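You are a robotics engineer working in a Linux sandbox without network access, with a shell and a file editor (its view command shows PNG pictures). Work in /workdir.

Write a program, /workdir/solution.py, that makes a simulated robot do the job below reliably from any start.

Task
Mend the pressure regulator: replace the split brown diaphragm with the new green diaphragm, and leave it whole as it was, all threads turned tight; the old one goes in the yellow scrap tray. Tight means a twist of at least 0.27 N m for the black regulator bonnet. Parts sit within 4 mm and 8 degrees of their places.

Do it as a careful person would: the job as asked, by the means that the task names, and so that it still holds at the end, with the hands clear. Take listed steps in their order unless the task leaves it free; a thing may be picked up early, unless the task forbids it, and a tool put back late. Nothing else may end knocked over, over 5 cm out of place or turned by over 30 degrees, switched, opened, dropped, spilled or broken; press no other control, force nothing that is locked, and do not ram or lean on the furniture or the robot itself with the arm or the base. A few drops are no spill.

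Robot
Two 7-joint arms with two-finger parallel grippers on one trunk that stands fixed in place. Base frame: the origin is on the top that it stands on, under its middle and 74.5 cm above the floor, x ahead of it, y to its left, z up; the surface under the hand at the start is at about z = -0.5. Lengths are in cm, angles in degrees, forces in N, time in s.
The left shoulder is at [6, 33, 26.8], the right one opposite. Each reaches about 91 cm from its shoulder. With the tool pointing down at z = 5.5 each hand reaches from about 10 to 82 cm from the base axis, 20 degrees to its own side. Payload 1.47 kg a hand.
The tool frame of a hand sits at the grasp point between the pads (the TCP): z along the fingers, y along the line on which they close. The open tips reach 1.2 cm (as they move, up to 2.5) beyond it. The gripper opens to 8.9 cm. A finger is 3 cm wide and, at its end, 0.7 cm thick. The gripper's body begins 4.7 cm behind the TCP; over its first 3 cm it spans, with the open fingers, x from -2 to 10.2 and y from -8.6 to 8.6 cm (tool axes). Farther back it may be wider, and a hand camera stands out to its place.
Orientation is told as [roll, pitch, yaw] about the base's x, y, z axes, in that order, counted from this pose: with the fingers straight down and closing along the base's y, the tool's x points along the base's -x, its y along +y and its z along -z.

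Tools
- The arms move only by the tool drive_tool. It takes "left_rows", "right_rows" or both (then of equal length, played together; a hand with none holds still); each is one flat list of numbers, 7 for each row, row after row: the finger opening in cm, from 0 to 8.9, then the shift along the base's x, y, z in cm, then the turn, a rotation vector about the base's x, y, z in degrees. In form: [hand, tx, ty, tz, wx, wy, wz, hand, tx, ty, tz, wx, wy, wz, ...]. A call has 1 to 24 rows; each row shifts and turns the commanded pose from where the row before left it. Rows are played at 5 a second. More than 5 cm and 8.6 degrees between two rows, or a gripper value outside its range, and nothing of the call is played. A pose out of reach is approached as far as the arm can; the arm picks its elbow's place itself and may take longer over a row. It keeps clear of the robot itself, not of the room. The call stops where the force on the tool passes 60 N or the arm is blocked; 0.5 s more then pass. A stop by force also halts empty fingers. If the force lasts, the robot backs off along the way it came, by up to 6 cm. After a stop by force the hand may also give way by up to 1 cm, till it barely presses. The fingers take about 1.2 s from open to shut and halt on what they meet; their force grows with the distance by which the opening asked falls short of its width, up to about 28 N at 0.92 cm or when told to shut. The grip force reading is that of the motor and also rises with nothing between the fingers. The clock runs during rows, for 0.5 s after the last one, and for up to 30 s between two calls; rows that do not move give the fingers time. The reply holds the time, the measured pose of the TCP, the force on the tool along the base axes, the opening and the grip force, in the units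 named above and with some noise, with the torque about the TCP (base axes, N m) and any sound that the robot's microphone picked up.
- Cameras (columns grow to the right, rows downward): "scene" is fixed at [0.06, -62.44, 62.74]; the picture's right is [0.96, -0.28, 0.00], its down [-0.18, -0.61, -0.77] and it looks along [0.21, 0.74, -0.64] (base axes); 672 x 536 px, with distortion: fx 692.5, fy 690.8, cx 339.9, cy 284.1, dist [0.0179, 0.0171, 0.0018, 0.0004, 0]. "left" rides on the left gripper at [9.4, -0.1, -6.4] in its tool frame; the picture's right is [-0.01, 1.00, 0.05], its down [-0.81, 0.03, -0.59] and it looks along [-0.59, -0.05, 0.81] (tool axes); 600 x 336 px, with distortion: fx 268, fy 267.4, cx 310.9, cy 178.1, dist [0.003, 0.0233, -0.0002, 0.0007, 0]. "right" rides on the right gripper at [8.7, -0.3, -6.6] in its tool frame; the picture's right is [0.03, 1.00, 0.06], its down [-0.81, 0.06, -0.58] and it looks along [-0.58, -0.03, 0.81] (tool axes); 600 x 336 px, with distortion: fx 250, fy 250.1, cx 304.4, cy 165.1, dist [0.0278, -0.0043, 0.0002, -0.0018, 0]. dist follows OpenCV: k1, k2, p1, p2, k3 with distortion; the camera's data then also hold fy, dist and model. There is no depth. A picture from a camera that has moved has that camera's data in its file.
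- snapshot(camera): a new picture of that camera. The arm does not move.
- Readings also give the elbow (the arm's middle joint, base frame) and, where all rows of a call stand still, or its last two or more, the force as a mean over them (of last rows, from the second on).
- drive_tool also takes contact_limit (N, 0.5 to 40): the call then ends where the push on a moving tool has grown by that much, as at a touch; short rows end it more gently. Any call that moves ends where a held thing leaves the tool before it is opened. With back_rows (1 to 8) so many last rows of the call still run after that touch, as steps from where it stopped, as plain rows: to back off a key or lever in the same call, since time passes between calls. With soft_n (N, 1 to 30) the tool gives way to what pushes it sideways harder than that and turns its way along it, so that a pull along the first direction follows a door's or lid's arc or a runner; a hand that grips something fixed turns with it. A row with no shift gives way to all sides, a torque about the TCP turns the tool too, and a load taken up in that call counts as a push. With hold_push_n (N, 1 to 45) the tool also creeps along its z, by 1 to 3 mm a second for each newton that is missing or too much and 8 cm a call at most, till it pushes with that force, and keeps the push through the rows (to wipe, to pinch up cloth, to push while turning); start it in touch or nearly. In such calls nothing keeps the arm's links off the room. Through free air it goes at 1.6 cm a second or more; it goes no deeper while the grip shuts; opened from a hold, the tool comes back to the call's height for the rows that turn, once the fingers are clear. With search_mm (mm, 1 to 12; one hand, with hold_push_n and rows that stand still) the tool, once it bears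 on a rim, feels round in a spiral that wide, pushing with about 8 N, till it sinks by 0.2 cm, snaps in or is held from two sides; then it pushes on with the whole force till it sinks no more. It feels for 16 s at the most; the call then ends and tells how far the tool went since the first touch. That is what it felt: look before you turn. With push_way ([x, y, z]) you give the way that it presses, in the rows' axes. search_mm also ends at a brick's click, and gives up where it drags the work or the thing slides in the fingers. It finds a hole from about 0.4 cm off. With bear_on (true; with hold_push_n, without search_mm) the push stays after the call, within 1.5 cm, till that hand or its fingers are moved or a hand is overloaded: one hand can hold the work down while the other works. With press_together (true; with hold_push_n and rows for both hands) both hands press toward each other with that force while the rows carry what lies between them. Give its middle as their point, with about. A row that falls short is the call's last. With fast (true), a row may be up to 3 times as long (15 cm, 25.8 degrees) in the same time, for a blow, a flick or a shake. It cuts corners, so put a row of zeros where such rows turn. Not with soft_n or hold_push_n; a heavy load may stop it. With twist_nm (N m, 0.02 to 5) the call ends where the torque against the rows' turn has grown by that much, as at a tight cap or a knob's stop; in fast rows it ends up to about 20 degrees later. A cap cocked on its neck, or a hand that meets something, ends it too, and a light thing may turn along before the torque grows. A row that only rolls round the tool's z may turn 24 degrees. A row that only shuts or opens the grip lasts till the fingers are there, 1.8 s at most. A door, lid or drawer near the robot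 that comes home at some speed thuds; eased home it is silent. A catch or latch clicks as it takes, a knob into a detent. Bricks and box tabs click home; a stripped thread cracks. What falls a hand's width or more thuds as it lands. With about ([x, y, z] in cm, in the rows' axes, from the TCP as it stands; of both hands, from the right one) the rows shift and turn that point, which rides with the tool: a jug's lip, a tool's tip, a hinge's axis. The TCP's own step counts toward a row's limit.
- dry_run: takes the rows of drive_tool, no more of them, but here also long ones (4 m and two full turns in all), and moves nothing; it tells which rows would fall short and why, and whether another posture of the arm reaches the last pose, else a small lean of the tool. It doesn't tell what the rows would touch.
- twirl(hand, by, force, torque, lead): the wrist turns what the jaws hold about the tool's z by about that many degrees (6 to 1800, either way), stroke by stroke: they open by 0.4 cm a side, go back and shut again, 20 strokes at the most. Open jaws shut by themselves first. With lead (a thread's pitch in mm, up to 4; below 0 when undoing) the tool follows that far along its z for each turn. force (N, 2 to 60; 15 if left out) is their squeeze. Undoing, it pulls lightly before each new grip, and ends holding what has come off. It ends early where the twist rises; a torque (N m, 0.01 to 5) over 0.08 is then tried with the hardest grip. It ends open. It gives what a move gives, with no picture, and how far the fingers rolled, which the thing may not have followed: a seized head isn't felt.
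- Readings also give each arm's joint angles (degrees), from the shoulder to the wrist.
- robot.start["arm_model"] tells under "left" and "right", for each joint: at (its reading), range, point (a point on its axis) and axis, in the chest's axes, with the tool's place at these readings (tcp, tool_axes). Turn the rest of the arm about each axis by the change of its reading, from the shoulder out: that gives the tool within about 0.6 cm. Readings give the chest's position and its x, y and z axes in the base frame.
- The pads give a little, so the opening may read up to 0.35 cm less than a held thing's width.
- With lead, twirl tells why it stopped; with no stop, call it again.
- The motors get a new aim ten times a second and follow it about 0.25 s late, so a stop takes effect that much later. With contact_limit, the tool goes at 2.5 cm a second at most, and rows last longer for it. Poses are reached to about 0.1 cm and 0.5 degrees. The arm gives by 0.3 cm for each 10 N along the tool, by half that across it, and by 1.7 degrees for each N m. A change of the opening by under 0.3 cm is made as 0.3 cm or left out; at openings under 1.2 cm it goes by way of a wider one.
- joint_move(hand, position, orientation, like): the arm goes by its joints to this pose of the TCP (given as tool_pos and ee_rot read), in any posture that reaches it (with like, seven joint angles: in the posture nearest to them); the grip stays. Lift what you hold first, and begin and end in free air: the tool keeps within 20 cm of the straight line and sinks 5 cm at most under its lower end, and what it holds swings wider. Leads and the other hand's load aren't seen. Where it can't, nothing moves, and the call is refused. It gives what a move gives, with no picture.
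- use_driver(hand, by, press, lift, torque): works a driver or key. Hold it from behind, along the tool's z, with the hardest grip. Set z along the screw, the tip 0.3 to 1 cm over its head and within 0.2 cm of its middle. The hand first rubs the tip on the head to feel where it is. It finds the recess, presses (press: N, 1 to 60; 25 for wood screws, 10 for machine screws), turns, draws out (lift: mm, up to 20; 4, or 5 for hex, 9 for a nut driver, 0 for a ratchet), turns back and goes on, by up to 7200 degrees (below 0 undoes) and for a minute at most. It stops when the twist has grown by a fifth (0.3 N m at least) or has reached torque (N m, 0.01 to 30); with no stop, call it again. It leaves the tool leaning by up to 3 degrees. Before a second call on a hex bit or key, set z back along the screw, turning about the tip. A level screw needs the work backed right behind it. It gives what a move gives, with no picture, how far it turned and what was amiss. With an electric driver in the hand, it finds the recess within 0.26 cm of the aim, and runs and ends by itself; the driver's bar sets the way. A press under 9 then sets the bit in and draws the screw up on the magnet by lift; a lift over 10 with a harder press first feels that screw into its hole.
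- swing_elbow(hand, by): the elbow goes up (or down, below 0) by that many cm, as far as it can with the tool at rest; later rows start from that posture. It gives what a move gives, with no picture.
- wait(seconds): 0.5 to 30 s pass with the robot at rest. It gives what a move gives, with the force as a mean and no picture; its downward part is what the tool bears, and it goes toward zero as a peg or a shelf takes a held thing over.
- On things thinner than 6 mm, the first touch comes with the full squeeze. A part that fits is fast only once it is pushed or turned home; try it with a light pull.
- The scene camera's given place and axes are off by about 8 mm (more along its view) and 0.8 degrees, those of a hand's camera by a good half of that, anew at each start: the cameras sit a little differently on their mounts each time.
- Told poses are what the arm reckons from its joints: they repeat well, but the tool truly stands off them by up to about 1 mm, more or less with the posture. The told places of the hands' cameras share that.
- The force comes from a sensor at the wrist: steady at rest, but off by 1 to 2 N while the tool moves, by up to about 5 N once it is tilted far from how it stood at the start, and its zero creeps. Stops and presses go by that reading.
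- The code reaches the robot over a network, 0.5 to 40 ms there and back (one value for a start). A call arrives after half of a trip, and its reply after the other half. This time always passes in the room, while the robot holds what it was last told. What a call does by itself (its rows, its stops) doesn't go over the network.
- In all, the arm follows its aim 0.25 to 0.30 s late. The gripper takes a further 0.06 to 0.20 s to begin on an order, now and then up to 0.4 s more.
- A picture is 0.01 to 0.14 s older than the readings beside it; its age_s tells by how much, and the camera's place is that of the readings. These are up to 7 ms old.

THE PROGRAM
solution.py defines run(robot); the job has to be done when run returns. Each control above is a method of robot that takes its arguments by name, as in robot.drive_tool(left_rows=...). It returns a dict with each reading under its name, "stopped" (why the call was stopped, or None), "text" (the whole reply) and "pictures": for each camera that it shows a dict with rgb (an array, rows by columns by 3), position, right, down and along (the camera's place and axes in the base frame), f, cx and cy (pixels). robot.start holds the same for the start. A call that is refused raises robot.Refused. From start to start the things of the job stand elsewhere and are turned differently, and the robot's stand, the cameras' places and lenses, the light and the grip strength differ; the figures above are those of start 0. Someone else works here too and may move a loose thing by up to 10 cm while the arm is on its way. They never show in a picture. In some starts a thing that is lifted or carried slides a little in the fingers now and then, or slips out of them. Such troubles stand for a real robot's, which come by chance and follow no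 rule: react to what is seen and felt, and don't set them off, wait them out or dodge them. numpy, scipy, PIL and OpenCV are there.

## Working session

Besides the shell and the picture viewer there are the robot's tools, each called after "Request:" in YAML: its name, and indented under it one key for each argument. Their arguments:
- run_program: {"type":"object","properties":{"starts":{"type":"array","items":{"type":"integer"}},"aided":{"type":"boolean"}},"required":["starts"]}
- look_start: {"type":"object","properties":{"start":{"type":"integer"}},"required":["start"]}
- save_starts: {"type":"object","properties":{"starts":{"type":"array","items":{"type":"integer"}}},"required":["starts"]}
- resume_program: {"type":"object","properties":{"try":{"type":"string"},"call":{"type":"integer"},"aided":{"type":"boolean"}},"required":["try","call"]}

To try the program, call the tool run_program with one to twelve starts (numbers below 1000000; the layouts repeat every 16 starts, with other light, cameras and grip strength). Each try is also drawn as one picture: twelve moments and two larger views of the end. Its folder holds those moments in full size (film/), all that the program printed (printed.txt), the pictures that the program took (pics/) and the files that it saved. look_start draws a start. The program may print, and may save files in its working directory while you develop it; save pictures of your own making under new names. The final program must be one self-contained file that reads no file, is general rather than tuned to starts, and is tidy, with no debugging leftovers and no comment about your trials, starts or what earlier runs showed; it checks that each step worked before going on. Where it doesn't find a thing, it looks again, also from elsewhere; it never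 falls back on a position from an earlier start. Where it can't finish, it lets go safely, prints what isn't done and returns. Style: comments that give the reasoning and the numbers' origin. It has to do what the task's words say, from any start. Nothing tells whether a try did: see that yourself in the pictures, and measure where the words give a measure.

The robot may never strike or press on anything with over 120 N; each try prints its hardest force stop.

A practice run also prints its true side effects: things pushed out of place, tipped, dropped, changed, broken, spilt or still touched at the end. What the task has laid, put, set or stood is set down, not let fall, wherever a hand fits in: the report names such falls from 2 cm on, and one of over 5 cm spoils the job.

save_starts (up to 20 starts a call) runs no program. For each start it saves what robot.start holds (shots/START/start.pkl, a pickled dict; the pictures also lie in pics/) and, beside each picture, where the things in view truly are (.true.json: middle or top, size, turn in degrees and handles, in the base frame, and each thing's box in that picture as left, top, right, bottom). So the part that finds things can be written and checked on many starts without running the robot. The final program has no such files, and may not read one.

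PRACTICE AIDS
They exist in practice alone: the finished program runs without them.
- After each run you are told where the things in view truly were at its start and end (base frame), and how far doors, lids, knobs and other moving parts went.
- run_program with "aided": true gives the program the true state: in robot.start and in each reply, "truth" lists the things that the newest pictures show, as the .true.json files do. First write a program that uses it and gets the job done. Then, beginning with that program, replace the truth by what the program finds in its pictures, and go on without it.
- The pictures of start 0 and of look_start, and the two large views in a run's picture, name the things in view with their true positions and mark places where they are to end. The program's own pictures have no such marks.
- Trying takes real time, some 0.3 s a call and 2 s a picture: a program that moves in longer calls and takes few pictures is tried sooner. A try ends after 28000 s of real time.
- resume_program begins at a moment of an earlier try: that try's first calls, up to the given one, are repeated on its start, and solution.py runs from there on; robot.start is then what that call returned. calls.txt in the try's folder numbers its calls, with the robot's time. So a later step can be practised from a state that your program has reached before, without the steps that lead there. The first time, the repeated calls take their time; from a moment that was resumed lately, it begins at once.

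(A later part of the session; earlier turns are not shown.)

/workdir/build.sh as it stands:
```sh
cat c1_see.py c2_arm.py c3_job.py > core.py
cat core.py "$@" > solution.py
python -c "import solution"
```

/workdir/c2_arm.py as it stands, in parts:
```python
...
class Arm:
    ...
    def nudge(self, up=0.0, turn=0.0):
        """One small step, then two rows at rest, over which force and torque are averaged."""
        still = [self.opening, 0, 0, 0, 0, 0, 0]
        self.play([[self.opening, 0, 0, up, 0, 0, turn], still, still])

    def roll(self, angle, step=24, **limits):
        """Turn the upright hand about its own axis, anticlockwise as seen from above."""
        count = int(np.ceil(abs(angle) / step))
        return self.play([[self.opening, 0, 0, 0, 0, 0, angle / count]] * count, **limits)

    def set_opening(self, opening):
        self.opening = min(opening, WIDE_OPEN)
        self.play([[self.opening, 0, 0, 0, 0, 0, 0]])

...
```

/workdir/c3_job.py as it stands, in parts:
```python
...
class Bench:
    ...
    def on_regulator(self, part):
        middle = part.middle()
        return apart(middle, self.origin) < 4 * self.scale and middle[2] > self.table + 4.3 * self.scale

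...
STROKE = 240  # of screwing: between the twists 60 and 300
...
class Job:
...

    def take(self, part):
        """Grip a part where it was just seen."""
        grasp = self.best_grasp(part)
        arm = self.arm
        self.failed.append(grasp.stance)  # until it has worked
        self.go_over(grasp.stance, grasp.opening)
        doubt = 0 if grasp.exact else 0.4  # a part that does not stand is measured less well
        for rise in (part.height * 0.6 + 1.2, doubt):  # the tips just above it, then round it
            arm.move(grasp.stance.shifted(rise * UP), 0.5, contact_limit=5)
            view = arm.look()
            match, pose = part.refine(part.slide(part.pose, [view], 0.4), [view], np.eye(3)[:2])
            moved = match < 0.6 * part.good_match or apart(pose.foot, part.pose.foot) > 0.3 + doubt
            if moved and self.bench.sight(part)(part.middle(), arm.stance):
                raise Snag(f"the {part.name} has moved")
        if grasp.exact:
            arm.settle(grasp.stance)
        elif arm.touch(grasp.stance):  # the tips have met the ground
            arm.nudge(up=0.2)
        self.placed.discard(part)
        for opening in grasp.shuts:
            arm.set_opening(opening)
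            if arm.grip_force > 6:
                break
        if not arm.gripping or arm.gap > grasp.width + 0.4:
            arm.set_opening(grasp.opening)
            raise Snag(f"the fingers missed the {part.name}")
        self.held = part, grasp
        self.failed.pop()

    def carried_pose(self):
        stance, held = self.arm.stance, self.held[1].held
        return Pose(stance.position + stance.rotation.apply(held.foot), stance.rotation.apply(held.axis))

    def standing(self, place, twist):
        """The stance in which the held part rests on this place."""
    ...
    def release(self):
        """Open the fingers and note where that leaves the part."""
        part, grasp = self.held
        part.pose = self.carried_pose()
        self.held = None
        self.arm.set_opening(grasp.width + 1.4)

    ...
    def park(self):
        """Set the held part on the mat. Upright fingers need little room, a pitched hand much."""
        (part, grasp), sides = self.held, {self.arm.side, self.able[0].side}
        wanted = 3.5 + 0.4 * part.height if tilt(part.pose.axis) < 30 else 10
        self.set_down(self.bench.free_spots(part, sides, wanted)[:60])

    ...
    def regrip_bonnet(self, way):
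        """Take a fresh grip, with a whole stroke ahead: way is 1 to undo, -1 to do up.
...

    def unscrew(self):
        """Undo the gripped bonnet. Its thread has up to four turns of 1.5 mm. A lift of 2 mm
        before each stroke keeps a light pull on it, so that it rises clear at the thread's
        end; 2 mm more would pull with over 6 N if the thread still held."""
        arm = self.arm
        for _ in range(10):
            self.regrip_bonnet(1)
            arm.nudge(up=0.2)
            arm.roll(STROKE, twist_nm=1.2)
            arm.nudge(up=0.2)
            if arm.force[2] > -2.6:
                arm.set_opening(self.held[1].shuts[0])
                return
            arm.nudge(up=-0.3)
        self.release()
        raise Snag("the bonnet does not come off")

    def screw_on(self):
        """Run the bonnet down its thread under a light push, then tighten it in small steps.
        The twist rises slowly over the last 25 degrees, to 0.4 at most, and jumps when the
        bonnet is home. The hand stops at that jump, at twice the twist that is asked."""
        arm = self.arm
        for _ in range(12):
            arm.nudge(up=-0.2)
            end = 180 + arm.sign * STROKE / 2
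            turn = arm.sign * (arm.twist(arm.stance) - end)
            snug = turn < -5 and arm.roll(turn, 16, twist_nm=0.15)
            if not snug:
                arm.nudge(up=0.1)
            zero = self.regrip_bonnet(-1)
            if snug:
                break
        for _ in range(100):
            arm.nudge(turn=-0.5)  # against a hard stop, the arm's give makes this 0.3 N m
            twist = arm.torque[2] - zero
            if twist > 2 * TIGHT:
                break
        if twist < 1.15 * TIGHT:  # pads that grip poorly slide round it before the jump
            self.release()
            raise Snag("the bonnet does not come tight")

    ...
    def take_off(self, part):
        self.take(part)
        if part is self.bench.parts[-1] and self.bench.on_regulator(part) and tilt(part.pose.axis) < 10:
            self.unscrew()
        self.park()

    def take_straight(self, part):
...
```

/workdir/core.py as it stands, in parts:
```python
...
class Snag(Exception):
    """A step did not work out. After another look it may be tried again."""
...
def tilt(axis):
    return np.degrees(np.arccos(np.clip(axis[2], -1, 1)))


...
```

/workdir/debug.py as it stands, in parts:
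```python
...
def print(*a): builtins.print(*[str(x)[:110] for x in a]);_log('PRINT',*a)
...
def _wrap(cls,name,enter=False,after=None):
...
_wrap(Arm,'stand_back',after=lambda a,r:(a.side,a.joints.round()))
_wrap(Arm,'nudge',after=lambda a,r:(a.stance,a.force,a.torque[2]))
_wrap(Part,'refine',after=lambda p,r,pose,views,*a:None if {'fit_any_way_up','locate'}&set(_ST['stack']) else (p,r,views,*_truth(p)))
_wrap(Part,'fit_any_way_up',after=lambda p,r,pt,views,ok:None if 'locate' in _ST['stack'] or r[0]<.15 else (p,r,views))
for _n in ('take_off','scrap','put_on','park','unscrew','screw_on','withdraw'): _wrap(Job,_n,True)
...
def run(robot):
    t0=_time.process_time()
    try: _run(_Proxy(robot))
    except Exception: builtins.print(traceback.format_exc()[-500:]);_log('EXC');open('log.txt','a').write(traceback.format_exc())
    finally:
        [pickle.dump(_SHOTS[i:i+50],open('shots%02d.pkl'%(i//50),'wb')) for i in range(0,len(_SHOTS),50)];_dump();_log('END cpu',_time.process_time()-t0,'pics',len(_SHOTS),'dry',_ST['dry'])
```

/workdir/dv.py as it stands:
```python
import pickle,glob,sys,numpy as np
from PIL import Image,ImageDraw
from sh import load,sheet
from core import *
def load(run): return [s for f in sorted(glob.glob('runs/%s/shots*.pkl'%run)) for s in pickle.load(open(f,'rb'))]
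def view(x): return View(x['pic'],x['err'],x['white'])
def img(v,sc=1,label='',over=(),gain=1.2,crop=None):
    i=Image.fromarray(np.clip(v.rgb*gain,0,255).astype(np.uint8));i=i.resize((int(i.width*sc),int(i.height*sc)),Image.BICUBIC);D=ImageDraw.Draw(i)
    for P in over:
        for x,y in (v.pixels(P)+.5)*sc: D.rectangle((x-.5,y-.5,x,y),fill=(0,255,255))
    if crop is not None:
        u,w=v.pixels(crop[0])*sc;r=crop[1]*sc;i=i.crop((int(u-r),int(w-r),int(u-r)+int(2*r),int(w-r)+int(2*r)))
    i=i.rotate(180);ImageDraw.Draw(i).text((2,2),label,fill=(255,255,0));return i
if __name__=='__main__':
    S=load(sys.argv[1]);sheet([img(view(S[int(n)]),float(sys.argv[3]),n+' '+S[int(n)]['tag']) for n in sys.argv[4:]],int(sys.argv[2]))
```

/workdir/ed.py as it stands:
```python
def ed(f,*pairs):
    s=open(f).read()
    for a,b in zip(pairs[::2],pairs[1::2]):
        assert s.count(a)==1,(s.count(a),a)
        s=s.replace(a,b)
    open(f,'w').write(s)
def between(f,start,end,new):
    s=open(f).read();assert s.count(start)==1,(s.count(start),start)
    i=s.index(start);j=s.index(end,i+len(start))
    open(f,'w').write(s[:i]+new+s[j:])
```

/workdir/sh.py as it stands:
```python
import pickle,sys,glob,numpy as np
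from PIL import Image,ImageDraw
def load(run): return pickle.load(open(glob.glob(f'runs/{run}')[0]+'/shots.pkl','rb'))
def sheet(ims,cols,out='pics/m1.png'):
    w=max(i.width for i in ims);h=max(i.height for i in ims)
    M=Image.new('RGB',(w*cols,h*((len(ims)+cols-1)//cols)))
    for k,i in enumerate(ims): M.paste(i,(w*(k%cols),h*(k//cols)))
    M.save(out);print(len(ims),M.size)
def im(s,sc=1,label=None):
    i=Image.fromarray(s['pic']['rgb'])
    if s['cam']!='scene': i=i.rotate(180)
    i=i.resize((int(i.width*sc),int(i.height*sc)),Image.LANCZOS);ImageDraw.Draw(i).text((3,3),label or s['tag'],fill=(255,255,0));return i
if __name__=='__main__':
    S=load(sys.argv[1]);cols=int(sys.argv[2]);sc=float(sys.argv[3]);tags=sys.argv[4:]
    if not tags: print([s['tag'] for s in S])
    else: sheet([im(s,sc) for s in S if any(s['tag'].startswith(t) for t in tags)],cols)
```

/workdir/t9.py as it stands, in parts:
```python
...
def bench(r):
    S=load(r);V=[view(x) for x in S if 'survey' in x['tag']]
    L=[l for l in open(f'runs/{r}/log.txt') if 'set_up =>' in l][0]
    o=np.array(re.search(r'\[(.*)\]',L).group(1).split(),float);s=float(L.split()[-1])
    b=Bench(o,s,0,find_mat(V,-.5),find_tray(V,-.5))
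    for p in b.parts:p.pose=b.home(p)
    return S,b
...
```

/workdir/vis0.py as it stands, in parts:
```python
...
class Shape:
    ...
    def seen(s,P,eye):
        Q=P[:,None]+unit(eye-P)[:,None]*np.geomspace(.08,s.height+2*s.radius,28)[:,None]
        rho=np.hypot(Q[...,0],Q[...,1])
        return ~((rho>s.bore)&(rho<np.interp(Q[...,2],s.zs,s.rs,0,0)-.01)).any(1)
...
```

Request:
run_program:
  starts: [123,118,128,129,130,131,132,133,135,136,137,138]
  aided: true

```text
start 123: the program ran to its end; ended at 145 s after 131 calls; force stops 8, the hardest at 95 N; side effects: none; picture: runs/036_start123/film.png
truly, at the start (base frame, cm): new green diaphragm middle [39.1, -25.8, 0.4], turned 118.0 degrees; black regulator bonnet middle [29.6, -29.7, 8.3], turned -94.0 degrees; red adjusting cap middle [29.6, -29.7, 12.1], turned -94.0 degrees; yellow scrap tray top [26.4, -47.8, -0.1], turned -172.0 degrees; regulator leaflet middle [53.7, -25.4, 12.9], turned -92.0 degrees; yellow scrap tray middle [26.4, -47.8, 0.6], turned -172.0 degrees; red hose plug middle [28.6, 8.4, 0.3], turned -97.0 degrees
truly, at the end (base frame, cm): new green diaphragm middle [39.1, -25.8, 0.4], turned 118.0 degrees; black regulator bonnet middle [29.6, -29.7, 8.5], turned 143.0 degrees; red adjusting cap middle [29.6, -29.7, 12.2], turned 143.0 degrees; yellow scrap tray top [26.4, -47.8, -0.1], turned -172.0 degrees; regulator leaflet middle [53.7, -25.4, 12.9], turned -92.0 degrees; yellow scrap tray middle [26.4, -47.8, 0.6], turned -172.0 degrees
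Stopped: stopped in row 3 (right hand): the force on the tool passed its limit at 81 N (the readings are from after the stop); the commanded pose is n

start 118: the program ran to its end; ended at 306 s after 260 calls; force stops 0; side effects: none; picture: runs/036_start118/film.png
truly, at the start (base frame, cm): new green diaphragm middle [52.7, -46.4, 0.0], turned -131.0 degrees; black regulator bonnet middle [37.0, -14.5, 7.7], turned -92.0 degrees; red adjusting cap middle [37.0, -14.5, 11.4], turned -92.0 degrees; yellow scrap tray top [37.0, -33.1, -0.4], turned -5.0 degrees; regulator leaflet middle [61.5, -9.5, 13.3], turned -92.0 degrees; yellow scrap tray middle [37.0, -33.1, 0.4], turned -5.0 degrees; red hose plug middle [41.9, 22.6, -0.1], turned -115.0 degrees
truly, at the end (base frame, cm): new green diaphragm middle [52.7, -46.4, 0.0], turned -131.0 degrees; white slip ring middle [37.0, -14.5, 5.4], turned -92.0 degrees; yellow range spring middle [37.9, -1.0, 0.9], turned -78.0 degrees; brass spring seat middle [25.9, -16.9, 1.0], turned -84.0 degrees; thrust bearing middle [25.9, -16.9, 1.0], turned -84.0 degrees; black regulator bonnet middle [24.0, -8.9, 3.0], turned 171.0 degrees; red adjusting cap middle [24.0, -8.9, 6.7], turned 171.0 degrees; split brown diaphragm middle [37.0, -14.5, 5.4], turned -92.0 degrees; yellow scrap tray top [37.0, -33.1, -0.4], turned -5.0 degrees; yellow scrap tray middle [37.0, -33.1, 0.4], turned -5.0 degrees; regulator leaflet middle [61.5, -9.5, 13.3], turned -92.0 degrees; red hose plug middle [41.9, 22.6, -0.1], turned -115.0 degrees
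            ~~~~~~~~~~~^^^^^^^^^^^^^^^^^^^^^^^^^^^^^^^^^^^^^^^^^^^^^^^^^
  File "solution.py", line 1756, in f
    try: r=g(self,*a,**k)
           ~^^^^^^^^^^^^^
  File "solution.py", line 469, in locate
    match, fitted = self.fit_any_way_up(patch, views, possible, [(match, fitted)])
                    ~~~~~~~~~~~~~~~~~~~^^^^^^^^^^^^^^^^^^^^^^^^^^^^^^^^^^^^^^^^^^^
  File "solution.py", line 1759, in f
    m=after(self,r,*a)
TypeError: <lambda>() takes 5 positional arguments but 6 were given

start 128: the program ran to its end; ended at 315 s after 267 calls; force stops 0; side effects: none; picture: runs/036_start128/film.png
truly, at the start (base frame, cm): new green diaphragm middle [14.7, 1.9, 0.3], turned -161.0 degrees; black regulator bonnet middle [29.2, 6.2, 7.9], turned -89.0 degrees; red adjusting cap middle [29.2, 6.2, 11.5], turned -89.0 degrees; yellow scrap tray top [27.6, -7.2, -0.1], turned -18.0 degrees; regulator leaflet middle [52.1, 1.2, 12.8], turned -86.0 degrees; yellow scrap tray middle [27.6, -7.2, 0.7], turned -18.0 degrees; red hose plug middle [31.0, 47.6, 0.2], turned -54.0 degrees
truly, at the end (base frame, cm): new green diaphragm middle [14.7, 1.9, 0.3], turned -161.0 degrees; white slip ring middle [29.2, 6.2, 5.5], turned -89.0 degrees; yellow range spring middle [20.1, 3.0, 1.2], turned -49.0 degrees; brass spring seat middle [20.1, 8.9, 1.2], turned -76.0 degrees; thrust bearing middle [20.1, 8.9, 1.3], turned -76.0 degrees; black regulator bonnet middle [29.9, 23.0, 3.2], turned 38.0 degrees; red adjusting cap middle [29.9, 23.0, 6.8], turned 38.0 degrees; split brown diaphragm middle [29.2, 6.2, 5.6], turned -89.0 degrees; yellow scrap tray top [27.6, -7.2, -0.1], turned -18.0 degrees; yellow scrap tray middle [27.6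, -7.2, 0.7], turned -18.0 degrees; regulator leaflet middle [52.1, 1.2, 12.8], turned -86.0 degrees; red air hose middle [20.5, 44.6, -0.1]; red hose plug middle [31.0, 47.6, 0.2], turned -54.0 degrees
            ~~~~~~~~~~~^^^^^^^^^^^^^^^^^^^^^^^^^^^^^^^^^^^^^^^^^^^^^^^^^
  File "solution.py", line 1756, in f
    try: r=g(self,*a,**k)
           ~^^^^^^^^^^^^^
  File "solution.py", line 469, in locate
    match, fitted = self.fit_any_way_up(patch, views, possible, [(match, fitted)])
                    ~~~~~~~~~~~~~~~~~~~^^^^^^^^^^^^^^^^^^^^^^^^^^^^^^^^^^^^^^^^^^^
  File "solution.py", line 1759, in f
    m=after(self,r,*a)
TypeError: <lambda>() takes 5 positional arguments but 6 were given

start 129: the program ran to its end; ended at 309 s after 252 calls; force stops 0; side effects: none; picture: runs/036_start129/film.png
truly, at the start (base frame, cm): new green diaphragm middle [26.2, -14.2, -0.1], turned 40.0 degrees; black regulator bonnet middle [20.8, 14.4, 7.9], turned -86.0 degrees; red adjusting cap middle [20.8, 14.4, 11.6], turned -86.0 degrees; yellow scrap tray top [17.3, -2.1, -0.5], turned -81.0 degrees; regulator leaflet middle [44.1, 16.4, 12.8], turned -86.0 degrees
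truly, at the end (base frame, cm): new green diaphragm middle [26.2, -14.2, -0.1], turned 40.0 degrees; white slip ring middle [20.8, 14.4, 5.4], turned -86.0 degrees; yellow range spring middle [20.8, 14.4, 6.7], turned -86.0 degrees; brass spring seat middle [30.1, 10.9, 0.9], turned -68.0 degrees; thrust bearing middle [30.1, 10.9, 1.0], turned -68.0 degrees; black regulator bonnet middle [28.0, 1.1, 3.0], turned -107.0 degrees; red adjusting cap middle [28.0, 1.1, 6.7], turned -107.0 degrees; split brown diaphragm middle [20.8, 14.4, 5.4], turned -86.0 degrees; yellow scrap tray top [17.3, -2.1, -0.5], turned -81.0 degrees; yellow scrap tray middle [17.3, -2.1, 0.2], turned -81.0 degrees; regulator leaflet middle [44.1, 16.4, 12.8], turned -86.0 degrees; red hose plug middle [18.7, 56.4, -0.2], turned -86.0 degrees
            ~~~~~~~~~~~^^^^^^^^^^^^^^^^^^^^^^^^^^^^^^^^^^^^^^^^^^^^^^^^^
  File "solution.py", line 1756, in f
    try: r=g(self,*a,**k)
           ~^^^^^^^^^^^^^
  File "solution.py", line 469, in locate
    match, fitted = self.fit_any_way_up(patch, views, possible, [(match, fitted)])
                    ~~~~~~~~~~~~~~~~~~~^^^^^^^^^^^^^^^^^^^^^^^^^^^^^^^^^^^^^^^^^^^
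  File "solution.py", line 1759, in f
    m=after(self,r,*a)
TypeError: <lambda>() takes 5 positional arguments but 6 were given

start 130: the program ran to its end; ended at 390 s after 360 calls; force stops 0; side effects: none; picture: runs/036_start130/film.png
truly, at the start (base frame, cm): new green diaphragm middle [49.8, -16.7, 0.4], turned 175.0 degrees; black regulator bonnet middle [26.3, 11.0, 8.8], turned -83.0 degrees; red adjusting cap middle [26.3, 11.0, 12.8], turned -83.0 degrees; yellow scrap tray top [12.3, 2.9, 0.0], turned 82.0 degrees; regulator leaflet middle [50.9, 9.4, 13.0], turned -83.0 degrees; red hose plug middle [25.9, 49.7, 0.3], turned -83.0 degrees
truly, at the end (base frame, cm): new green diaphragm middle [49.8, -16.7, 0.4], turned 175.0 degrees; white slip ring middle [26.3, 11.0, 6.2], turned -83.0 degrees; yellow range spring middle [21.9, -0.9, 1.4], turned -115.0 degrees; brass spring seat middle [33.9, -2.7, 1.4], turned -101.0 degrees; thrust bearing middle [33.9, -2.7, 1.5], turned -101.0 degrees; black regulator bonnet middle [26.1, -7.0, 3.6], turned 23.0 degrees; red adjusting cap middle [26.1, -7.0, 7.6], turned 23.0 degrees; split brown diaphragm middle [26.3, 11.0, 6.2], turned -84.0 degrees; yellow scrap tray top [12.3, 2.9, 0.0], turned 82.0 degrees; yellow scrap tray middle [12.3, 2.9, 0.7], turned 82.0 degrees; regulator leaflet middle [50.9, 9.4, 13.0], turned -83.0 degrees; red hose plug middle [25.9, 49.7, 0.3], turned -83.0 degrees; red air hose middle [16.0, 51.8, -0.1]
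            ~~~~~~~~~~~^^^^^^^^^^^^^^^^^^^^^^^^^^^^^^^^^^^^^^^^^^^^^^^^^
  File "solution.py", line 1756, in f
    try: r=g(self,*a,**k)
           ~^^^^^^^^^^^^^
  File "solution.py", line 469, in locate
    match, fitted = self.fit_any_way_up(patch, views, possible, [(match, fitted)])
                    ~~~~~~~~~~~~~~~~~~~^^^^^^^^^^^^^^^^^^^^^^^^^^^^^^^^^^^^^^^^^^^
  File "solution.py", line 1759, in f
    m=after(self,r,*a)
TypeError: <lambda>() takes 5 positional arguments but 6 were given

start 131: the program ran to its end; ended at 292 s after 249 calls; force stops 0; side effects: none; picture: runs/036_start131/film.png
truly, at the start (base frame, cm): new green diaphragm middle [13.7, -2.1, -0.1], turned -147.0 degrees; black regulator bonnet middle [33.3, -11.3, 7.7], turned -91.0 degrees; red adjusting cap middle [33.3, -11.3, 11.3], turned -91.0 degrees; yellow scrap tray top [15.2, -16.7, -0.4], turned 147.0 degrees; regulator leaflet middle [54.3, -19.9, 12.0], turned -95.0 degrees
truly, at the end (base frame, cm): new green diaphragm middle [13.7, -2.1, -0.1], turned -147.0 degrees; white slip ring middle [33.3, -11.3, 5.3], turned -91.0 degrees; yellow range spring middle [33.3, -11.3, 6.6], turned -91.0 degrees; brass spring seat middle [22.0, -6.9, 0.9], turned -72.0 degrees; thrust bearing middle [22.0, -6.9, 1.0], turned -72.0 degrees; black regulator bonnet middle [36.2, 5.2, 2.9], turned 38.0 degrees; red adjusting cap middle [36.2, 5.2, 6.6], turned 38.0 degrees; split brown diaphragm middle [33.3, -11.3, 5.3], turned -91.0 degrees; yellow scrap tray top [15.2, -16.7, -0.4], turned 147.0 degrees; yellow scrap tray middle [15.2, -16.7, 0.2], turned 147.0 degrees; regulator leaflet middle [54.3, -19.9, 12.0], turned -95.0 degrees; red hose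 plug middle [38.3, 26.6, -0.1], turned -84.0 degrees; red air hose middle [28.2, 29.3, -0.4]
            ~~~~~~~~~~~^^^^^^^^^^^^^^^^^^^^^^^^^^^^^^^^^^^^^^^^^^^^^^^^^
  File "solution.py", line 1756, in f
    try: r=g(self,*a,**k)
           ~^^^^^^^^^^^^^
  File "solution.py", line 469, in locate
    match, fitted = self.fit_any_way_up(patch, views, possible, [(match, fitted)])
                    ~~~~~~~~~~~~~~~~~~~^^^^^^^^^^^^^^^^^^^^^^^^^^^^^^^^^^^^^^^^^^^
  File "solution.py", line 1759, in f
    m=after(self,r,*a)
TypeError: <lambda>() takes 5 positional arguments but 6 were given

start 132: the program ran to its end; ended at 208 s after 166 calls; force stops 0; side effects: none; picture: runs/036_start132/film.png
truly, at the start (base frame, cm): new green diaphragm middle [22.0, -26.3, 0.6], turned 161.0 degrees; black regulator bonnet middle [37.5, -22.9, 8.3], turned -89.0 degrees; red adjusting cap middle [37.5, -22.9, 11.9], turned -89.0 degrees; yellow scrap tray top [44.3, -41.8, 0.3], turned -75.0 degrees; yellow scrap tray middle [44.3, -41.8, 0.9], turned -75.0 degrees; regulator leaflet middle [63.2, -31.4, 12.5], turned -88.0 degrees
truly, at the end (base frame, cm): new green diaphragm middle [22.0, -26.3, 0.6], turned 161.0 degrees; white slip ring middle [37.5, -22.9, 5.9], turned -89.0 degrees; yellow range spring middle [37.5, -22.9, 7.2], turned -89.0 degrees; brass spring seat middle [37.5, -22.9, 10.1], turned -89.0 degrees; thrust bearing middle [37.5, -22.9, 10.1], turned -89.0 degrees; black regulator bonnet middle [17.7, -18.7, 2.1], turned 135.0 degrees; red adjusting cap middle [14.6, -20.4, 1.5], turned 135.0 degrees; split brown diaphragm middle [37.5, -22.9, 6.0], turned -89.0 degrees; yellow scrap tray top [44.3, -41.8, 0.3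], turned -75.0 degrees; yellow scrap tray middle [44.3, -41.8, 0.9], turned -75.0 degrees; regulator leaflet middle [63.2, -31.4, 12.5], turned -88.0 degrees; red hose plug middle [36.8, 23.6, 0.6], turned -90.0 degrees; red air hose middle [27.0, 26.4, 0.3]
            ~~~~~~~~~~~^^^^^^^^^^^^^^^^^^^^^^^^^^^^^^^^^^^^^^^^^^^^^^^^^
  File "solution.py", line 1756, in f
    try: r=g(self,*a,**k)
           ~^^^^^^^^^^^^^
  File "solution.py", line 469, in locate
    match, fitted = self.fit_any_way_up(patch, views, possible, [(match, fitted)])
                    ~~~~~~~~~~~~~~~~~~~^^^^^^^^^^^^^^^^^^^^^^^^^^^^^^^^^^^^^^^^^^^
  File "solution.py", line 1759, in f
    m=after(self,r,*a)
TypeError: <lambda>() takes 5 positional arguments but 6 were given

start 133: the program ran to its end; ended at 255 s after 217 calls; force stops 0; side effects: none; picture: runs/036_start133/film.png
truly, at the start (base frame, cm): new green diaphragm middle [23.1, -13.9, 0.8], turned 166.0 degrees; black regulator bonnet middle [26.0, 18.0, 8.9], turned -86.0 degrees; red adjusting cap middle [26.0, 18.0, 12.7], turned -86.0 degrees; yellow scrap tray top [23.8, -3.6, 0.4], turned -68.0 degrees; regulator leaflet middle [49.6, 23.9, 12.9], turned -88.0 degrees; yellow scrap tray middle [23.8, -3.6, 1.0], turned -68.0 degrees
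truly, at the end (base frame, cm): new green diaphragm middle [23.1, -13.9, 0.8], turned 166.0 degrees; white slip ring middle [26.0, 18.0, 6.4], turned -86.0 degrees; yellow range spring middle [26.0, 18.0, 7.7], turned -86.0 degrees; brass spring seat middle [26.0, 18.0, 10.8], turned -86.0 degrees; thrust bearing middle [26.0, 18.0, 10.8], turned -86.0 degrees; black regulator bonnet middle [46.5, -7.0, 2.3], turned -5.0 degrees; red adjusting cap middle [46.8, -3.3, 1.7], turned -5.0 degrees; split brown diaphragm middle [26.0, 18.0, 6.4], turned -86.0 degrees; yellow scrap tray top [23.8, -3.6, 0.4], turned -68.0 degrees; yellow scrap tray middle [23.8, -3.6, 1.0], turned -68.0 degrees; regulator leaflet middle [50.2, 24.0, 12.9], turned -87.0 degrees
            ~~~~~~~~~~~^^^^^^^^^^^^^^^^^^^^^^^^^^^^^^^^^^^^^^^^^^^^^^^^^
  File "solution.py", line 1756, in f
    try: r=g(self,*a,**k)
           ~^^^^^^^^^^^^^
  File "solution.py", line 469, in locate
    match, fitted = self.fit_any_way_up(patch, views, possible, [(match, fitted)])
                    ~~~~~~~~~~~~~~~~~~~^^^^^^^^^^^^^^^^^^^^^^^^^^^^^^^^^^^^^^^^^^^
  File "solution.py", line 1759, in f
    m=after(self,r,*a)
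TypeError: <lambda>() takes 5 positional arguments but 6 were given

start 135: the program ran to its end; ended at 241 s after 192 calls; force stops 0; side effects: none; picture: runs/036_start135/film.png
truly, at the start (base frame, cm): new green diaphragm middle [9.0, -5.5, 0.7], turned -33.0 degrees; black regulator bonnet middle [27.8, 15.9, 8.6], turned -89.0 degrees; red adjusting cap middle [27.8, 15.9, 12.3], turned -89.0 degrees; yellow scrap tray top [30.0, -1.0, 0.3], turned 94.0 degrees; regulator leaflet middle [51.5, 14.1, 13.8], turned -90.0 degrees; red hose plug middle [27.6, 57.9, 0.6], turned -89.0 degrees; yellow scrap tray middle [30.0, -1.0, 1.0], turned 94.0 degrees; yellow hose plug middle [27.3, 70.4, 0.6], turned -89.0 degrees; yellow hose plug middle [27.2, 76.4, 0.6], turned -89.0 degrees
truly, at the end (base frame, cm): new green diaphragm middle [9.0, -5.5, 0.7], turned -33.0 degrees; white slip ring middle [27.8, 15.9, 6.1], turned -89.0 degrees; yellow range spring middle [27.8, 15.9, 7.4], turned -89.0 degrees; brass spring seat middle [27.8, 15.9, 10.4], turned -89.0 degrees; thrust bearing middle [27.8, 15.9, 10.4], turned -89.0 degrees; black regulator bonnet middle [22.1, 6.7, 4.0], turned 163.0 degrees; red adjusting cap middle [21.8, 6.4, 7.7], turned 163.0 degrees; split brown diaphragm middle [27.8, 15.9, 6.2], turned -89.0 degrees; yellow scrap tray top [30.0, -1.0, 0.3], turned 94.0 degrees; yellow scrap tray middle [30.0, -1.0, 1.0], turned 94.0 degrees; regulator leaflet middle [51.5, 14.1, 13.8], turned -90.0 degrees
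            ~~~~~~~~~~~^^^^^^^^^^^^^^^^^^^^^^^^^^^^^^^^^^^^^^^^^^^^^^^^^
  File "solution.py", line 1756, in f
    try: r=g(self,*a,**k)
           ~^^^^^^^^^^^^^
  File "solution.py", line 469, in locate
    match, fitted = self.fit_any_way_up(patch, views, possible, [(match, fitted)])
                    ~~~~~~~~~~~~~~~~~~~^^^^^^^^^^^^^^^^^^^^^^^^^^^^^^^^^^^^^^^^^^^
  File "solution.py", line 1759, in f
    m=after(self,r,*a)
TypeError: <lambda>() takes 5 positional arguments but 6 were given

start 136: the program ran to its end; ended at 314 s after 264 calls; force stops 0; side effects: none; picture: runs/036_start136/film.png
truly, at the start (base frame, cm): new green diaphragm middle [1.0, 14.0, 0.7], turned 177.0 degrees; black regulator bonnet middle [26.5, 6.5, 9.0], turned -95.0 degrees; red adjusting cap middle [26.5, 6.5, 12.9], turned -95.0 degrees; yellow scrap tray top [26.3, -10.6, 0.3], turned 24.0 degrees; regulator leaflet middle [51.1, 2.4, 13.0], turned -97.0 degrees; yellow scrap tray middle [26.3, -10.6, 0.9], turned 24.0 degrees; red hose plug middle [33.1, 47.5, 0.6], turned -82.0 degrees; red air hose middle [22.4, 45.7, 0.3]
truly, at the end (base frame, cm): new green diaphragm middle [1.0, 14.0, 0.7], turned 177.0 degrees; white slip ring middle [26.5, 6.5, 6.4], turned -95.0 degrees; yellow range spring middle [28.0, 18.9, 1.7], turned -76.0 degrees; brass spring seat middle [16.0, 10.9, 1.8], turned -108.0 degrees; thrust bearing middle [16.0, 10.9, 1.8], turned -108.0 degrees; black regulator bonnet middle [34.0, 23.0, 3.9], turned 56.0 degrees; red adjusting cap middle [34.0, 23.0, 7.8], turned 56.0 degrees; split brown diaphragm middle [26.5, 6.5, 6.5], turned -95.0 degrees; yellow scrap tray top [26.3, -10.6, 0.3], turned 24.0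 degrees; yellow scrap tray middle [26.3, -10.6, 0.9], turned 24.0 degrees; regulator leaflet middle [51.1, 2.4, 13.0], turned -97.0 degrees; red air hose middle [22.4, 45.7, 0.3]; red hose plug middle [33.1, 47.5, 0.6], turned -82.0 degrees
            ~~~~~~~~~~~^^^^^^^^^^^^^^^^^^^^^^^^^^^^^^^^^^^^^^^^^^^^^^^^^
  File "solution.py", line 1756, in f
    try: r=g(self,*a,**k)
           ~^^^^^^^^^^^^^
  File "solution.py", line 469, in locate
    match, fitted = self.fit_any_way_up(patch, views, possible, [(match, fitted)])
                    ~~~~~~~~~~~~~~~~~~~^^^^^^^^^^^^^^^^^^^^^^^^^^^^^^^^^^^^^^^^^^^
  File "solution.py", line 1759, in f
    m=after(self,r,*a)
TypeError: <lambda>() takes 5 positional arguments but 6 were given

start 137: the program ran to its end; ended at 295 s after 250 calls; force stops 0; side effects: none; picture: runs/036_start137/film.png
truly, at the start (base frame, cm): new green diaphragm middle [19.0, -10.1, 0.3], turned -16.0 degrees; black regulator bonnet middle [26.6, 15.5, 8.0], turned -88.0 degrees; red adjusting cap middle [26.6, 15.5, 11.6], turned -88.0 degrees; yellow scrap tray top [27.6, -4.8, 0.0], turned -78.0 degrees; regulator leaflet middle [49.7, 18.8, 13.8], turned -86.0 degrees; yellow scrap tray middle [27.6, -4.8, 0.7], turned -78.0 degrees
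truly, at the end (base frame, cm): new green diaphragm middle [19.0, -10.1, 0.3], turned -16.0 degrees; white slip ring middle [26.6, 15.5, 5.6], turned -88.0 degrees; yellow range spring middle [26.6, 15.5, 6.9], turned -88.0 degrees; brass spring seat middle [33.8, 5.2, 1.3], turned -108.0 degrees; thrust bearing middle [33.8, 5.2, 1.3], turned -108.0 degrees; black regulator bonnet middle [15.9, 10.9, 3.3], turned 32.0 degrees; red adjusting cap middle [15.9, 10.9, 6.9], turned 32.0 degrees; split brown diaphragm middle [26.6, 15.5, 5.7], turned -88.0 degrees; yellow scrap tray top [27.6, -4.8, 0.0], turned -78.0 degrees; regulator leaflet middle [49.7, 18.8, 13.8], turned -86.0 degrees; yellow scrap tray middle [27.6, -4.8, 0.7], turned -78.0 degrees
            ~~~~~~~~~~~^^^^^^^^^^^^^^^^^^^^^^^^^^^^^^^^^^^^^^^^^^^^^^^^^
  File "solution.py", line 1756, in f
    try: r=g(self,*a,**k)
           ~^^^^^^^^^^^^^
  File "solution.py", line 469, in locate
    match, fitted = self.fit_any_way_up(patch, views, possible, [(match, fitted)])
                    ~~~~~~~~~~~~~~~~~~~^^^^^^^^^^^^^^^^^^^^^^^^^^^^^^^^^^^^^^^^^^^
  File "solution.py", line 1759, in f
    m=after(self,r,*a)
TypeError: <lambda>() takes 5 positional arguments but 6 were given

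start 138: the program ran to its end; ended at 354 s after 319 calls; force stops 0; side effects: none; picture: runs/036_start138/film.png
truly, at the start (base frame, cm): new green diaphragm middle [22.0, -10.4, 0.7], turned -105.0 degrees; black regulator bonnet middle [30.7, 14.1, 8.3], turned -97.0 degrees; red adjusting cap middle [30.7, 14.1, 11.9], turned -97.0 degrees; yellow scrap tray top [34.2, -7.4, 0.4], turned -84.0 degrees; regulator leaflet middle [53.7, 11.0, 13.2], turned -99.0 degrees; yellow scrap tray middle [34.2, -7.4, 1.0], turned -84.0 degrees; red hose plug middle [35.7, 49.6, 0.7], turned -97.0 degrees
truly, at the end (base frame, cm): new green diaphragm middle [22.0, -10.4, 0.7], turned -105.0 degrees; white slip ring middle [30.7, 14.1, 6.0], turned -97.0 degrees; yellow range spring middle [28.1, 3.1, 1.6], turned -101.0 degrees; black regulator bonnet middle [22.0, 1.0, 3.7], turned 26.0 degrees; red adjusting cap middle [22.0, 1.0, 7.2], turned 26.0 degrees; split brown diaphragm middle [30.7, 14.1, 6.0], turned -97.0 degrees; yellow scrap tray top [34.2, -7.4, 0.4], turned -84.0 degrees; regulator leaflet middle [53.7, 11.0, 13.2], turned -99.0 degrees; yellow scrap tray middle [34.2, -7.4, 1.0], turned -84.0 degrees; red air hose middle [25.6, 54.9, 0.4]
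            ~~~~~~~~~~~^^^^^^^^^^^^^^^^^^^^^^^^^^^^^^^^^^^^^^^^^^^^^^^^^
  File "solution.py", line 1756, in f
    try: r=g(self,*a,**k)
           ~^^^^^^^^^^^^^
  File "solution.py", line 469, in locate
    match, fitted = self.fit_any_way_up(patch, views, possible, [(match, fitted)])
                    ~~~~~~~~~~~~~~~~~~~^^^^^^^^^^^^^^^^^^^^^^^^^^^^^^^^^^^^^^^^^^^
  File "solution.py", line 1759, in f
    m=after(self,r,*a)
TypeError: <lambda>() takes 5 positional arguments but 6 were given
```

```bash
cd /workdir && sed -i 's/lambda p,r,pt,views,ok:None if/lambda p,r,pt,views,*a:None if/' debug.py && n=$(grep -n "take_off" runs/036_start123/log.txt | head -1 | cut -d: -f1); sed -n "$n,$((n+26))p" runs/036_start123/log.txt | cut -c1-170; echo; n=$(grep -n "take_off" runs/035_start123/log.txt | head -1 | cut -d: -f1); sed -n "$n,$((n+30))p" runs/035_start123/log.txt | grep -v " dry " | cut -c1-130; sed -n 92,112p runs/036_start123/calls.txt | cut -c1-200
```

```text
  96.0 #79 take_off <bonnet>
  96.0 #80    best_grasp => (St([ 29.67 -29.74  11.09] y-52 p0) 3.67 5.27 (2.88) Pose([ 0.    0.   -6.51] t0 h0) -0.00 True)
 103.0 #85    refine => <bonnet> (0.68 Pose([ 29.59 -29.7    4.58] t0 h0)) (V18) true [ 29.6 -29.7   8.3] 4.50 0
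 106.2 #87    refine => <bonnet> (0.60 Pose([ 29.62 -29.72   4.58] t0 h0)) (V19) true [ 29.6 -29.7   8.3] 4.50 0
 108.8 #89   take => <bonnet> gap 3.59 N 24.20 w 3.67 F [-0.1 -0.2  0. ] [ 36. -45. -34. 170. -29.  53. -99.]
 108.8 #89  unscrew
 117.2 #96   nudge => St([ 29.64 -29.72  11.15] y68 p-0) [ 2.8  0.4 -5.9] 0.03
 120.9 #98   nudge => St([ 29.67 -29.74  11.25] y-52 p0) [-6.4 -3.9 -2.2] -0.03
 122.5 #99  park
 124.2 #102    > stopped in row 3 (right hand): the force on the tool passed its limit at 73 N (the readings are from after the stop); the commanded pose is now the measu
 124.2 #102 PRINT Trying again: stopped in row 3 (right hand): the force on the tool passed its limit at 73 N (the readings are from after the stop); the commanded pose i
 124.2 #102 park
 125.9 #105   > stopped in row 3 (right hand): the force on the tool passed its limit at 85 N (the readings are from after the stop); the commanded pose is now the measur
 125.9 #105 PRINT Trying again: stopped in row 3 (right hand): the force on the tool passed its limit at 85 N (the readings are from after the stop); the commanded pose i
 125.9 #105 park
 127.6 #108   > stopped in row 3 (right hand): the force on the tool passed its limit at 95 N (the readings are from after the stop); the commanded pose is now the measur
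 127.6 #108 PRINT Trying again: stopped in row 3 (right hand): the force on the tool passed its limit at 95 N (the readings are from after the stop); the commanded pose i
 127.6 #108 park
 129.3 #111   > stopped in row 3 (right hand): the force on the tool passed its limit at 74 N (the readings are from after the stop); the commanded pose is now the measur
 129.3 #111 PRINT Trying again: stopped in row 3 (right hand): the force on the tool passed its limit at 74 N (the readings are from after the stop); the commanded pose i
 129.3 #111 park
 131.1 #114   > stopped in row 3 (right hand): the force on the tool passed its limit at 71 N (the readings are from after the stop); the commanded pose is now the measur
 131.1 #114 PRINT Trying again: stopped in row 3 (right hand): the force on the tool passed its limit at 71 N (the readings are from after the stop); the commanded pose i
 131.1 #114 park
 132.8 #117   > stopped in row 3 (right hand): the force on the tool passed its limit at 71 N (the readings are from after the stop); the commanded pose is now the measur
 132.8 #117 PRINT Trying again: stopped in row 3 (right hand): the force on the tool passed its limit at 71 N (the readings are from after the stop); the commanded pose i
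 132.8 #117 park

  94.1 #79 take_off <bonnet>
  94.1 #80   best_grasp => (St([ 29.65 -29.74  11.05] y-52 p0) 3.67 5.27 (2.88) Pose([ 0.    0.   -6.51] t0 h0) -0.00 True)
 100.7 #85   refine => <bonnet> (0.68 Pose([ 29.63 -29.75   4.54] t0 h0)) (V18) true [ 29.6 -29.7   8.3] 4.50 0
 103.8 #87   refine => <bonnet> (0.59 Pose([ 29.63 -29.72   4.54] t0 h0)) (V19) true [ 29.6 -29.7   8.3] 4.50 0
 108.6 #92  take => <bonnet> gap 3.59 N 22.40 w 3.67 F [ 0.2  0.2 -0.2] [ 36. -44. -32. 169. -28.  53. -99.]
 108.6 #92  unscrew
 115.6 #97   nudge => St([ 29.62 -29.75  11.11] y68 p0) [ 3.1  0.5 -5.5] 0.02
 119.3 #99   nudge => St([ 29.64 -29.72  11.27] y-52 p0) [-3.8 -0.3 -3.2] -0.03
 120.4 #100   nudge => St([ 29.64 -29.71  11.27] y-52 p0) [-6.1  1.3  2. ] -0.03
 129.5 #108   nudge => St([ 29.63 -29.74  11.25] y68 p0) [ 3.1  0.4 -5.7] 0.02
 133.2 #110   nudge => St([ 29.62 -29.72  11.38] y-52 p0) [ 3.6  0.  -9.1] 0.05
 134.3 #111   nudge => St([ 29.63 -29.72  11.38] y-52 p0) [-0.2 -0.1 -0.7] 0.04
 143.7 #119   nudge => St([ 29.62 -29.79  11.34] y68 p-0) [ 3.3  0.4 -5.4] 0.05
 147.3 #121   nudge => St([ 29.6  -29.7   11.49] y-52 p0) [ 3.8  1.6 -9.1] 0.05
 148.5 #122   nudge => St([ 29.61 -29.68  11.48] y-52 p-0) [ 2.5 -1.5 -3.9] 0.00
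 156.1 #127   nudge => St([ 29.65 -29.74  11.48] y68 p-0) [ 3.   0.4 -5.4] 0.02
 159.8 #129   nudge => St([ 29.62 -29.74  11.59] y-52 p-0) [ 2.4  2.  -7.8] 0.02
 160.9 #130   nudge => St([ 29.63 -29.72  11.59] y-52 p-0) [-0.4 -2.2 -1.7] -0.01
 168.3 #135   nudge => St([ 29.64 -29.76  11.6 ] y68 p0) [ 3.2  0.3 -5.6] 0.01
 172.0 #137   nudge => St([ 29.61 -29.72  11.76] y-52 p0) [ 2.2  0.2 -6.6] 0.04
 173.1 #138   nudge => St([ 29.62 -29.72  11.76] y-52 p0) [-1.7  0.   2.1] 0.03
 182.3 #146   nudge => St([ 29.65 -29.72  11.65] y68 p-0) [ 2.7  0.4 -5.6] 0.04
 185.9 #148   nudge => St([ 29.63 -29.76  11.97] y-52 p0) [ 0.2  0.  -1. ] 0.01
 186.7 #149  park
 190.9 #153   > heard: thud
 190.9 #153   > stopped in row 8 (right hand): the held thing left the tool; the commanded pose is now the measured one
 190.9 #153 PRINT Trying again: stopped in row 8 (right hand): the held thing left the tool; the commanded pose is now the measure
 190.9 #153 park
 194.4 #157 PRINT Trying again: the bonnet slipped
 203.9 #167   locate => <bonnet> (0.22 Pose([ 28.94 -11.01   8.  ] t147 h-50)) (V20 V21) true [ 30.3 -11.4   1.9] -2.00 100
 227.9 #193  fit_any_way_up => <bonnet> (0.66 Pose([ 31.   -15.19   2.68] t100 h100)) (V23 V22)
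92 113.3 s drive_tool
93 114.1 s drive_tool
94 114.8 s drive_tool
95 116.1 s drive_tool
96 117.2 s drive_tool
97 119.8 s drive_tool
98 120.9 s drive_tool
99 122.5 s drive_tool
100 123.1 s dry_run
101 123.1 s dry_run
102 124.2 s drive_tool
103 124.8 s dry_run
104 124.9 s dry_run
105 125.9 s drive_tool
106 126.6 s dry_run
107 126.6 s dry_run
108 127.6 s drive_tool
109 128.3 s dry_run
110 128.3 s dry_run
111 129.3 s drive_tool
112 130.0 s dry_run
```

```bash
cd /workdir && cat > t41.py <<'E'
from dv import *
S=load(sys.argv[1]);last=None
for i,s in enumerate(S):
    t=s['T'].get('leaflet');c=t and (t['centre'],t['yaw'])
    if c!=last: print(i,s['t'],s['tag'],c,s['stance'],'prev t',S[i-1]['t']);last=c
E
python t41.py 036_start133; grep -v " dry " runs/036_start133/log.txt | sed -n '/ park/,$p' | head -14 | cut -c1-170
```

```text
0 11.8 set_up/survey/look ([49.6, 23.9, 12.9], -88.0) (array([27.01, 17.01, 36.99]), np.float64(90.5), np.float64(30.1)) prev t 254.8
28 247.1 find:bonnet/inspect:bonnet/look ([50.2, 24.0, 12.9], -87.0) (array([30.51,  8.29, 16.67]), np.float64(-105.6), np.float64(0.0)) prev t 154.7
 228.4 #188  park
 234.9 #198    INJECT <bonnet> Pose([30.54  8.3  14.26] t0 h179)
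 238.2 #198 PRINT Trying again: drop bonnet
 254.8 #217 EXC
Traceback (most recent call last):
  File "solution.py", line 1790, in run
    try: _run(_Proxy(robot))
         ~~~~^^^^^^^^^^^^^^^
  File "solution.py", line 1696, in run
    job.mend()
    ~~~~~~~~^^
  File "solution.py", line 1667, in mend
    self.find(unseen[0])
    ~~~~~~~~~^^^^^^^^^^^
```

```bash
cd /workdir && python - <<'E'
from ed import *
between('c3_job.py','    def unscrew(self):','    def screw_on(self):','''    def unscrew(self):
        """Undo the gripped bonnet. Its thread has up to four turns of 1.5 mm. A lift of 2 mm
        before each stroke keeps a light pull on it, so that it rises clear at the thread's end."""
        arm = self.arm
        for _ in range(10):
            self.regrip_bonnet(1)
            arm.nudge(up=0.2)
            arm.roll(STROKE, twist_nm=1.2)
            if arm.rises_freely(pull=4):
                arm.set_opening(self.held[1].shuts[0])
                return
            arm.nudge(up=-0.1)
        self.release()
        raise Snag("the bonnet does not come off")

''')
ed('c2_arm.py','''    def roll(self, angle,''','''    def rises_freely(self, pull):
        """Lift by 8 mm in steps of 2 mm, each of which pulls 3 to 6 N harder at a thing that
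        is caught. At more than this pull, the hand goes back down."""
        for steps in range(1, 5):
            self.nudge(up=0.2)
            if self.force[2] < -pull:
                self.nudge(up=-0.2 * steps)
                return False
        return True

    def roll(self, angle,''')
ed('c3_job.py','''    def take(self, part):
        """Grip a part where it was just seen."""''','''    def take(self, part):
        """Grip a part where it was just seen, and get it loose."""''',
'''        self.held = part, grasp
        self.failed.pop()
''','''        self.held = part, grasp
        if part is self.bench.parts[-1] and self.bench.on_regulator(part) and tilt(part.pose.axis) < 10:
            self.unscrew()
        elif not arm.rises_freely(pull=8):  # on a pitched hand the sensor may be off by 5 N
            self.release()
            raise Snag(f"the {part.name} is caught")
        self.failed.pop()
''',
'''        self.take(part)
        if part is self.bench.parts[-1] and self.bench.on_regulator(part) and tilt(part.pose.axis) < 10:
            self.unscrew()
        self.park()
''','''        self.take(part)
        self.park()
''')
ed('debug.py',"_wrap(Arm,'nudge',after=lambda a,r:(a.stance,a.force,a.torque[2]))","_wrap(Arm,'nudge',after=lambda a,r:(a.stance,a.force,a.torque[2]) if 'rises_freely' not in _ST['stack'] or 'unscrew' in _ST['stack'] or a.force[2]<-3 else None)\n_wrap(Arm,'rises_freely')")
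ed('debug.py',"traceback.format_exc()[-500:]","traceback.format_exc()[-160:]")
E
sh build.sh debug.py chaos.py
```

```text
(no output)
```

Request:
run_program:
  starts: [123,118]
  aided: true

```text
start 123: the program ran to its end; ended at 2985 s after 2579 calls; force stops 0; side effects: none; picture: runs/037_start123/film.png
truly, at the start (base frame, cm): new green diaphragm middle [39.1, -25.8, 0.4], turned 118.0 degrees; black regulator bonnet middle [29.6, -29.7, 8.3], turned -94.0 degrees; red adjusting cap middle [29.6, -29.7, 12.1], turned -94.0 degrees; yellow scrap tray top [26.4, -47.8, -0.1], turned -172.0 degrees; regulator leaflet middle [53.7, -25.4, 12.9], turned -92.0 degrees; yellow scrap tray middle [26.4, -47.8, 0.6], turned -172.0 degrees; red hose plug middle [28.6, 8.4, 0.3], turned -97.0 degrees
truly, at the end (base frame, cm): new green diaphragm middle [29.6, -29.7, 5.9], turned 117.0 degrees; white slip ring middle [29.6, -29.8, 5.9], turned 67.0 degrees; yellow range spring middle [29.6, -29.7, 7.2], turned -95.0 degrees; brass spring seat middle [29.6, -29.7, 10.2], turned -127.0 degrees; thrust bearing middle [29.7, -29.7, 10.2], turned -127.0 degrees; black regulator bonnet middle [4.0, -24.2, 1.8], turned 86.0 degrees; split brown diaphragm middle [26.5, -47.9, 0.7], turned -155.0 degrees; yellow scrap tray top [26.4, -47.8, -0.1], turned -172.0 degrees; regulator leaflet middle [53.7, -25.4, 12.9], turned -92.0 degrees; yellow scrap tray middle [26.4, -47.8, 0.6], turned -172.0 degrees
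Stopped: the bonnet was not found. Not in place or not tight: bonnet.

start 118: the program ran to its end; ended at 1323 s after 1189 calls; force stops 0; side effects: none; picture: runs/037_start118/film.png
truly, at the start (base frame, cm): new green diaphragm middle [52.7, -46.4, 0.0], turned -131.0 degrees; black regulator bonnet middle [37.0, -14.5, 7.7], turned -92.0 degrees; red adjusting cap middle [37.0, -14.5, 11.4], turned -92.0 degrees; yellow scrap tray top [37.0, -33.1, -0.4], turned -5.0 degrees; regulator leaflet middle [61.5, -9.5, 13.3], turned -92.0 degrees; yellow scrap tray middle [37.0, -33.1, 0.4], turned -5.0 degrees; red hose plug middle [41.9, 22.6, -0.1], turned -115.0 degrees
truly, at the end (base frame, cm): black regulator bonnet middle [37.0, -14.5, 7.7], turned -34.0 degrees; red adjusting cap middle [37.0, -14.5, 11.4], turned -34.0 degrees; split brown diaphragm middle [37.1, -33.2, 0.4], turned -123.0 degrees; yellow scrap tray top [37.0, -33.1, -0.4], turned -5.0 degrees; yellow scrap tray middle [37.0, -33.1, 0.4], turned -5.0 degrees
The regulator is mended and the old diaphragm is in the tray.
```

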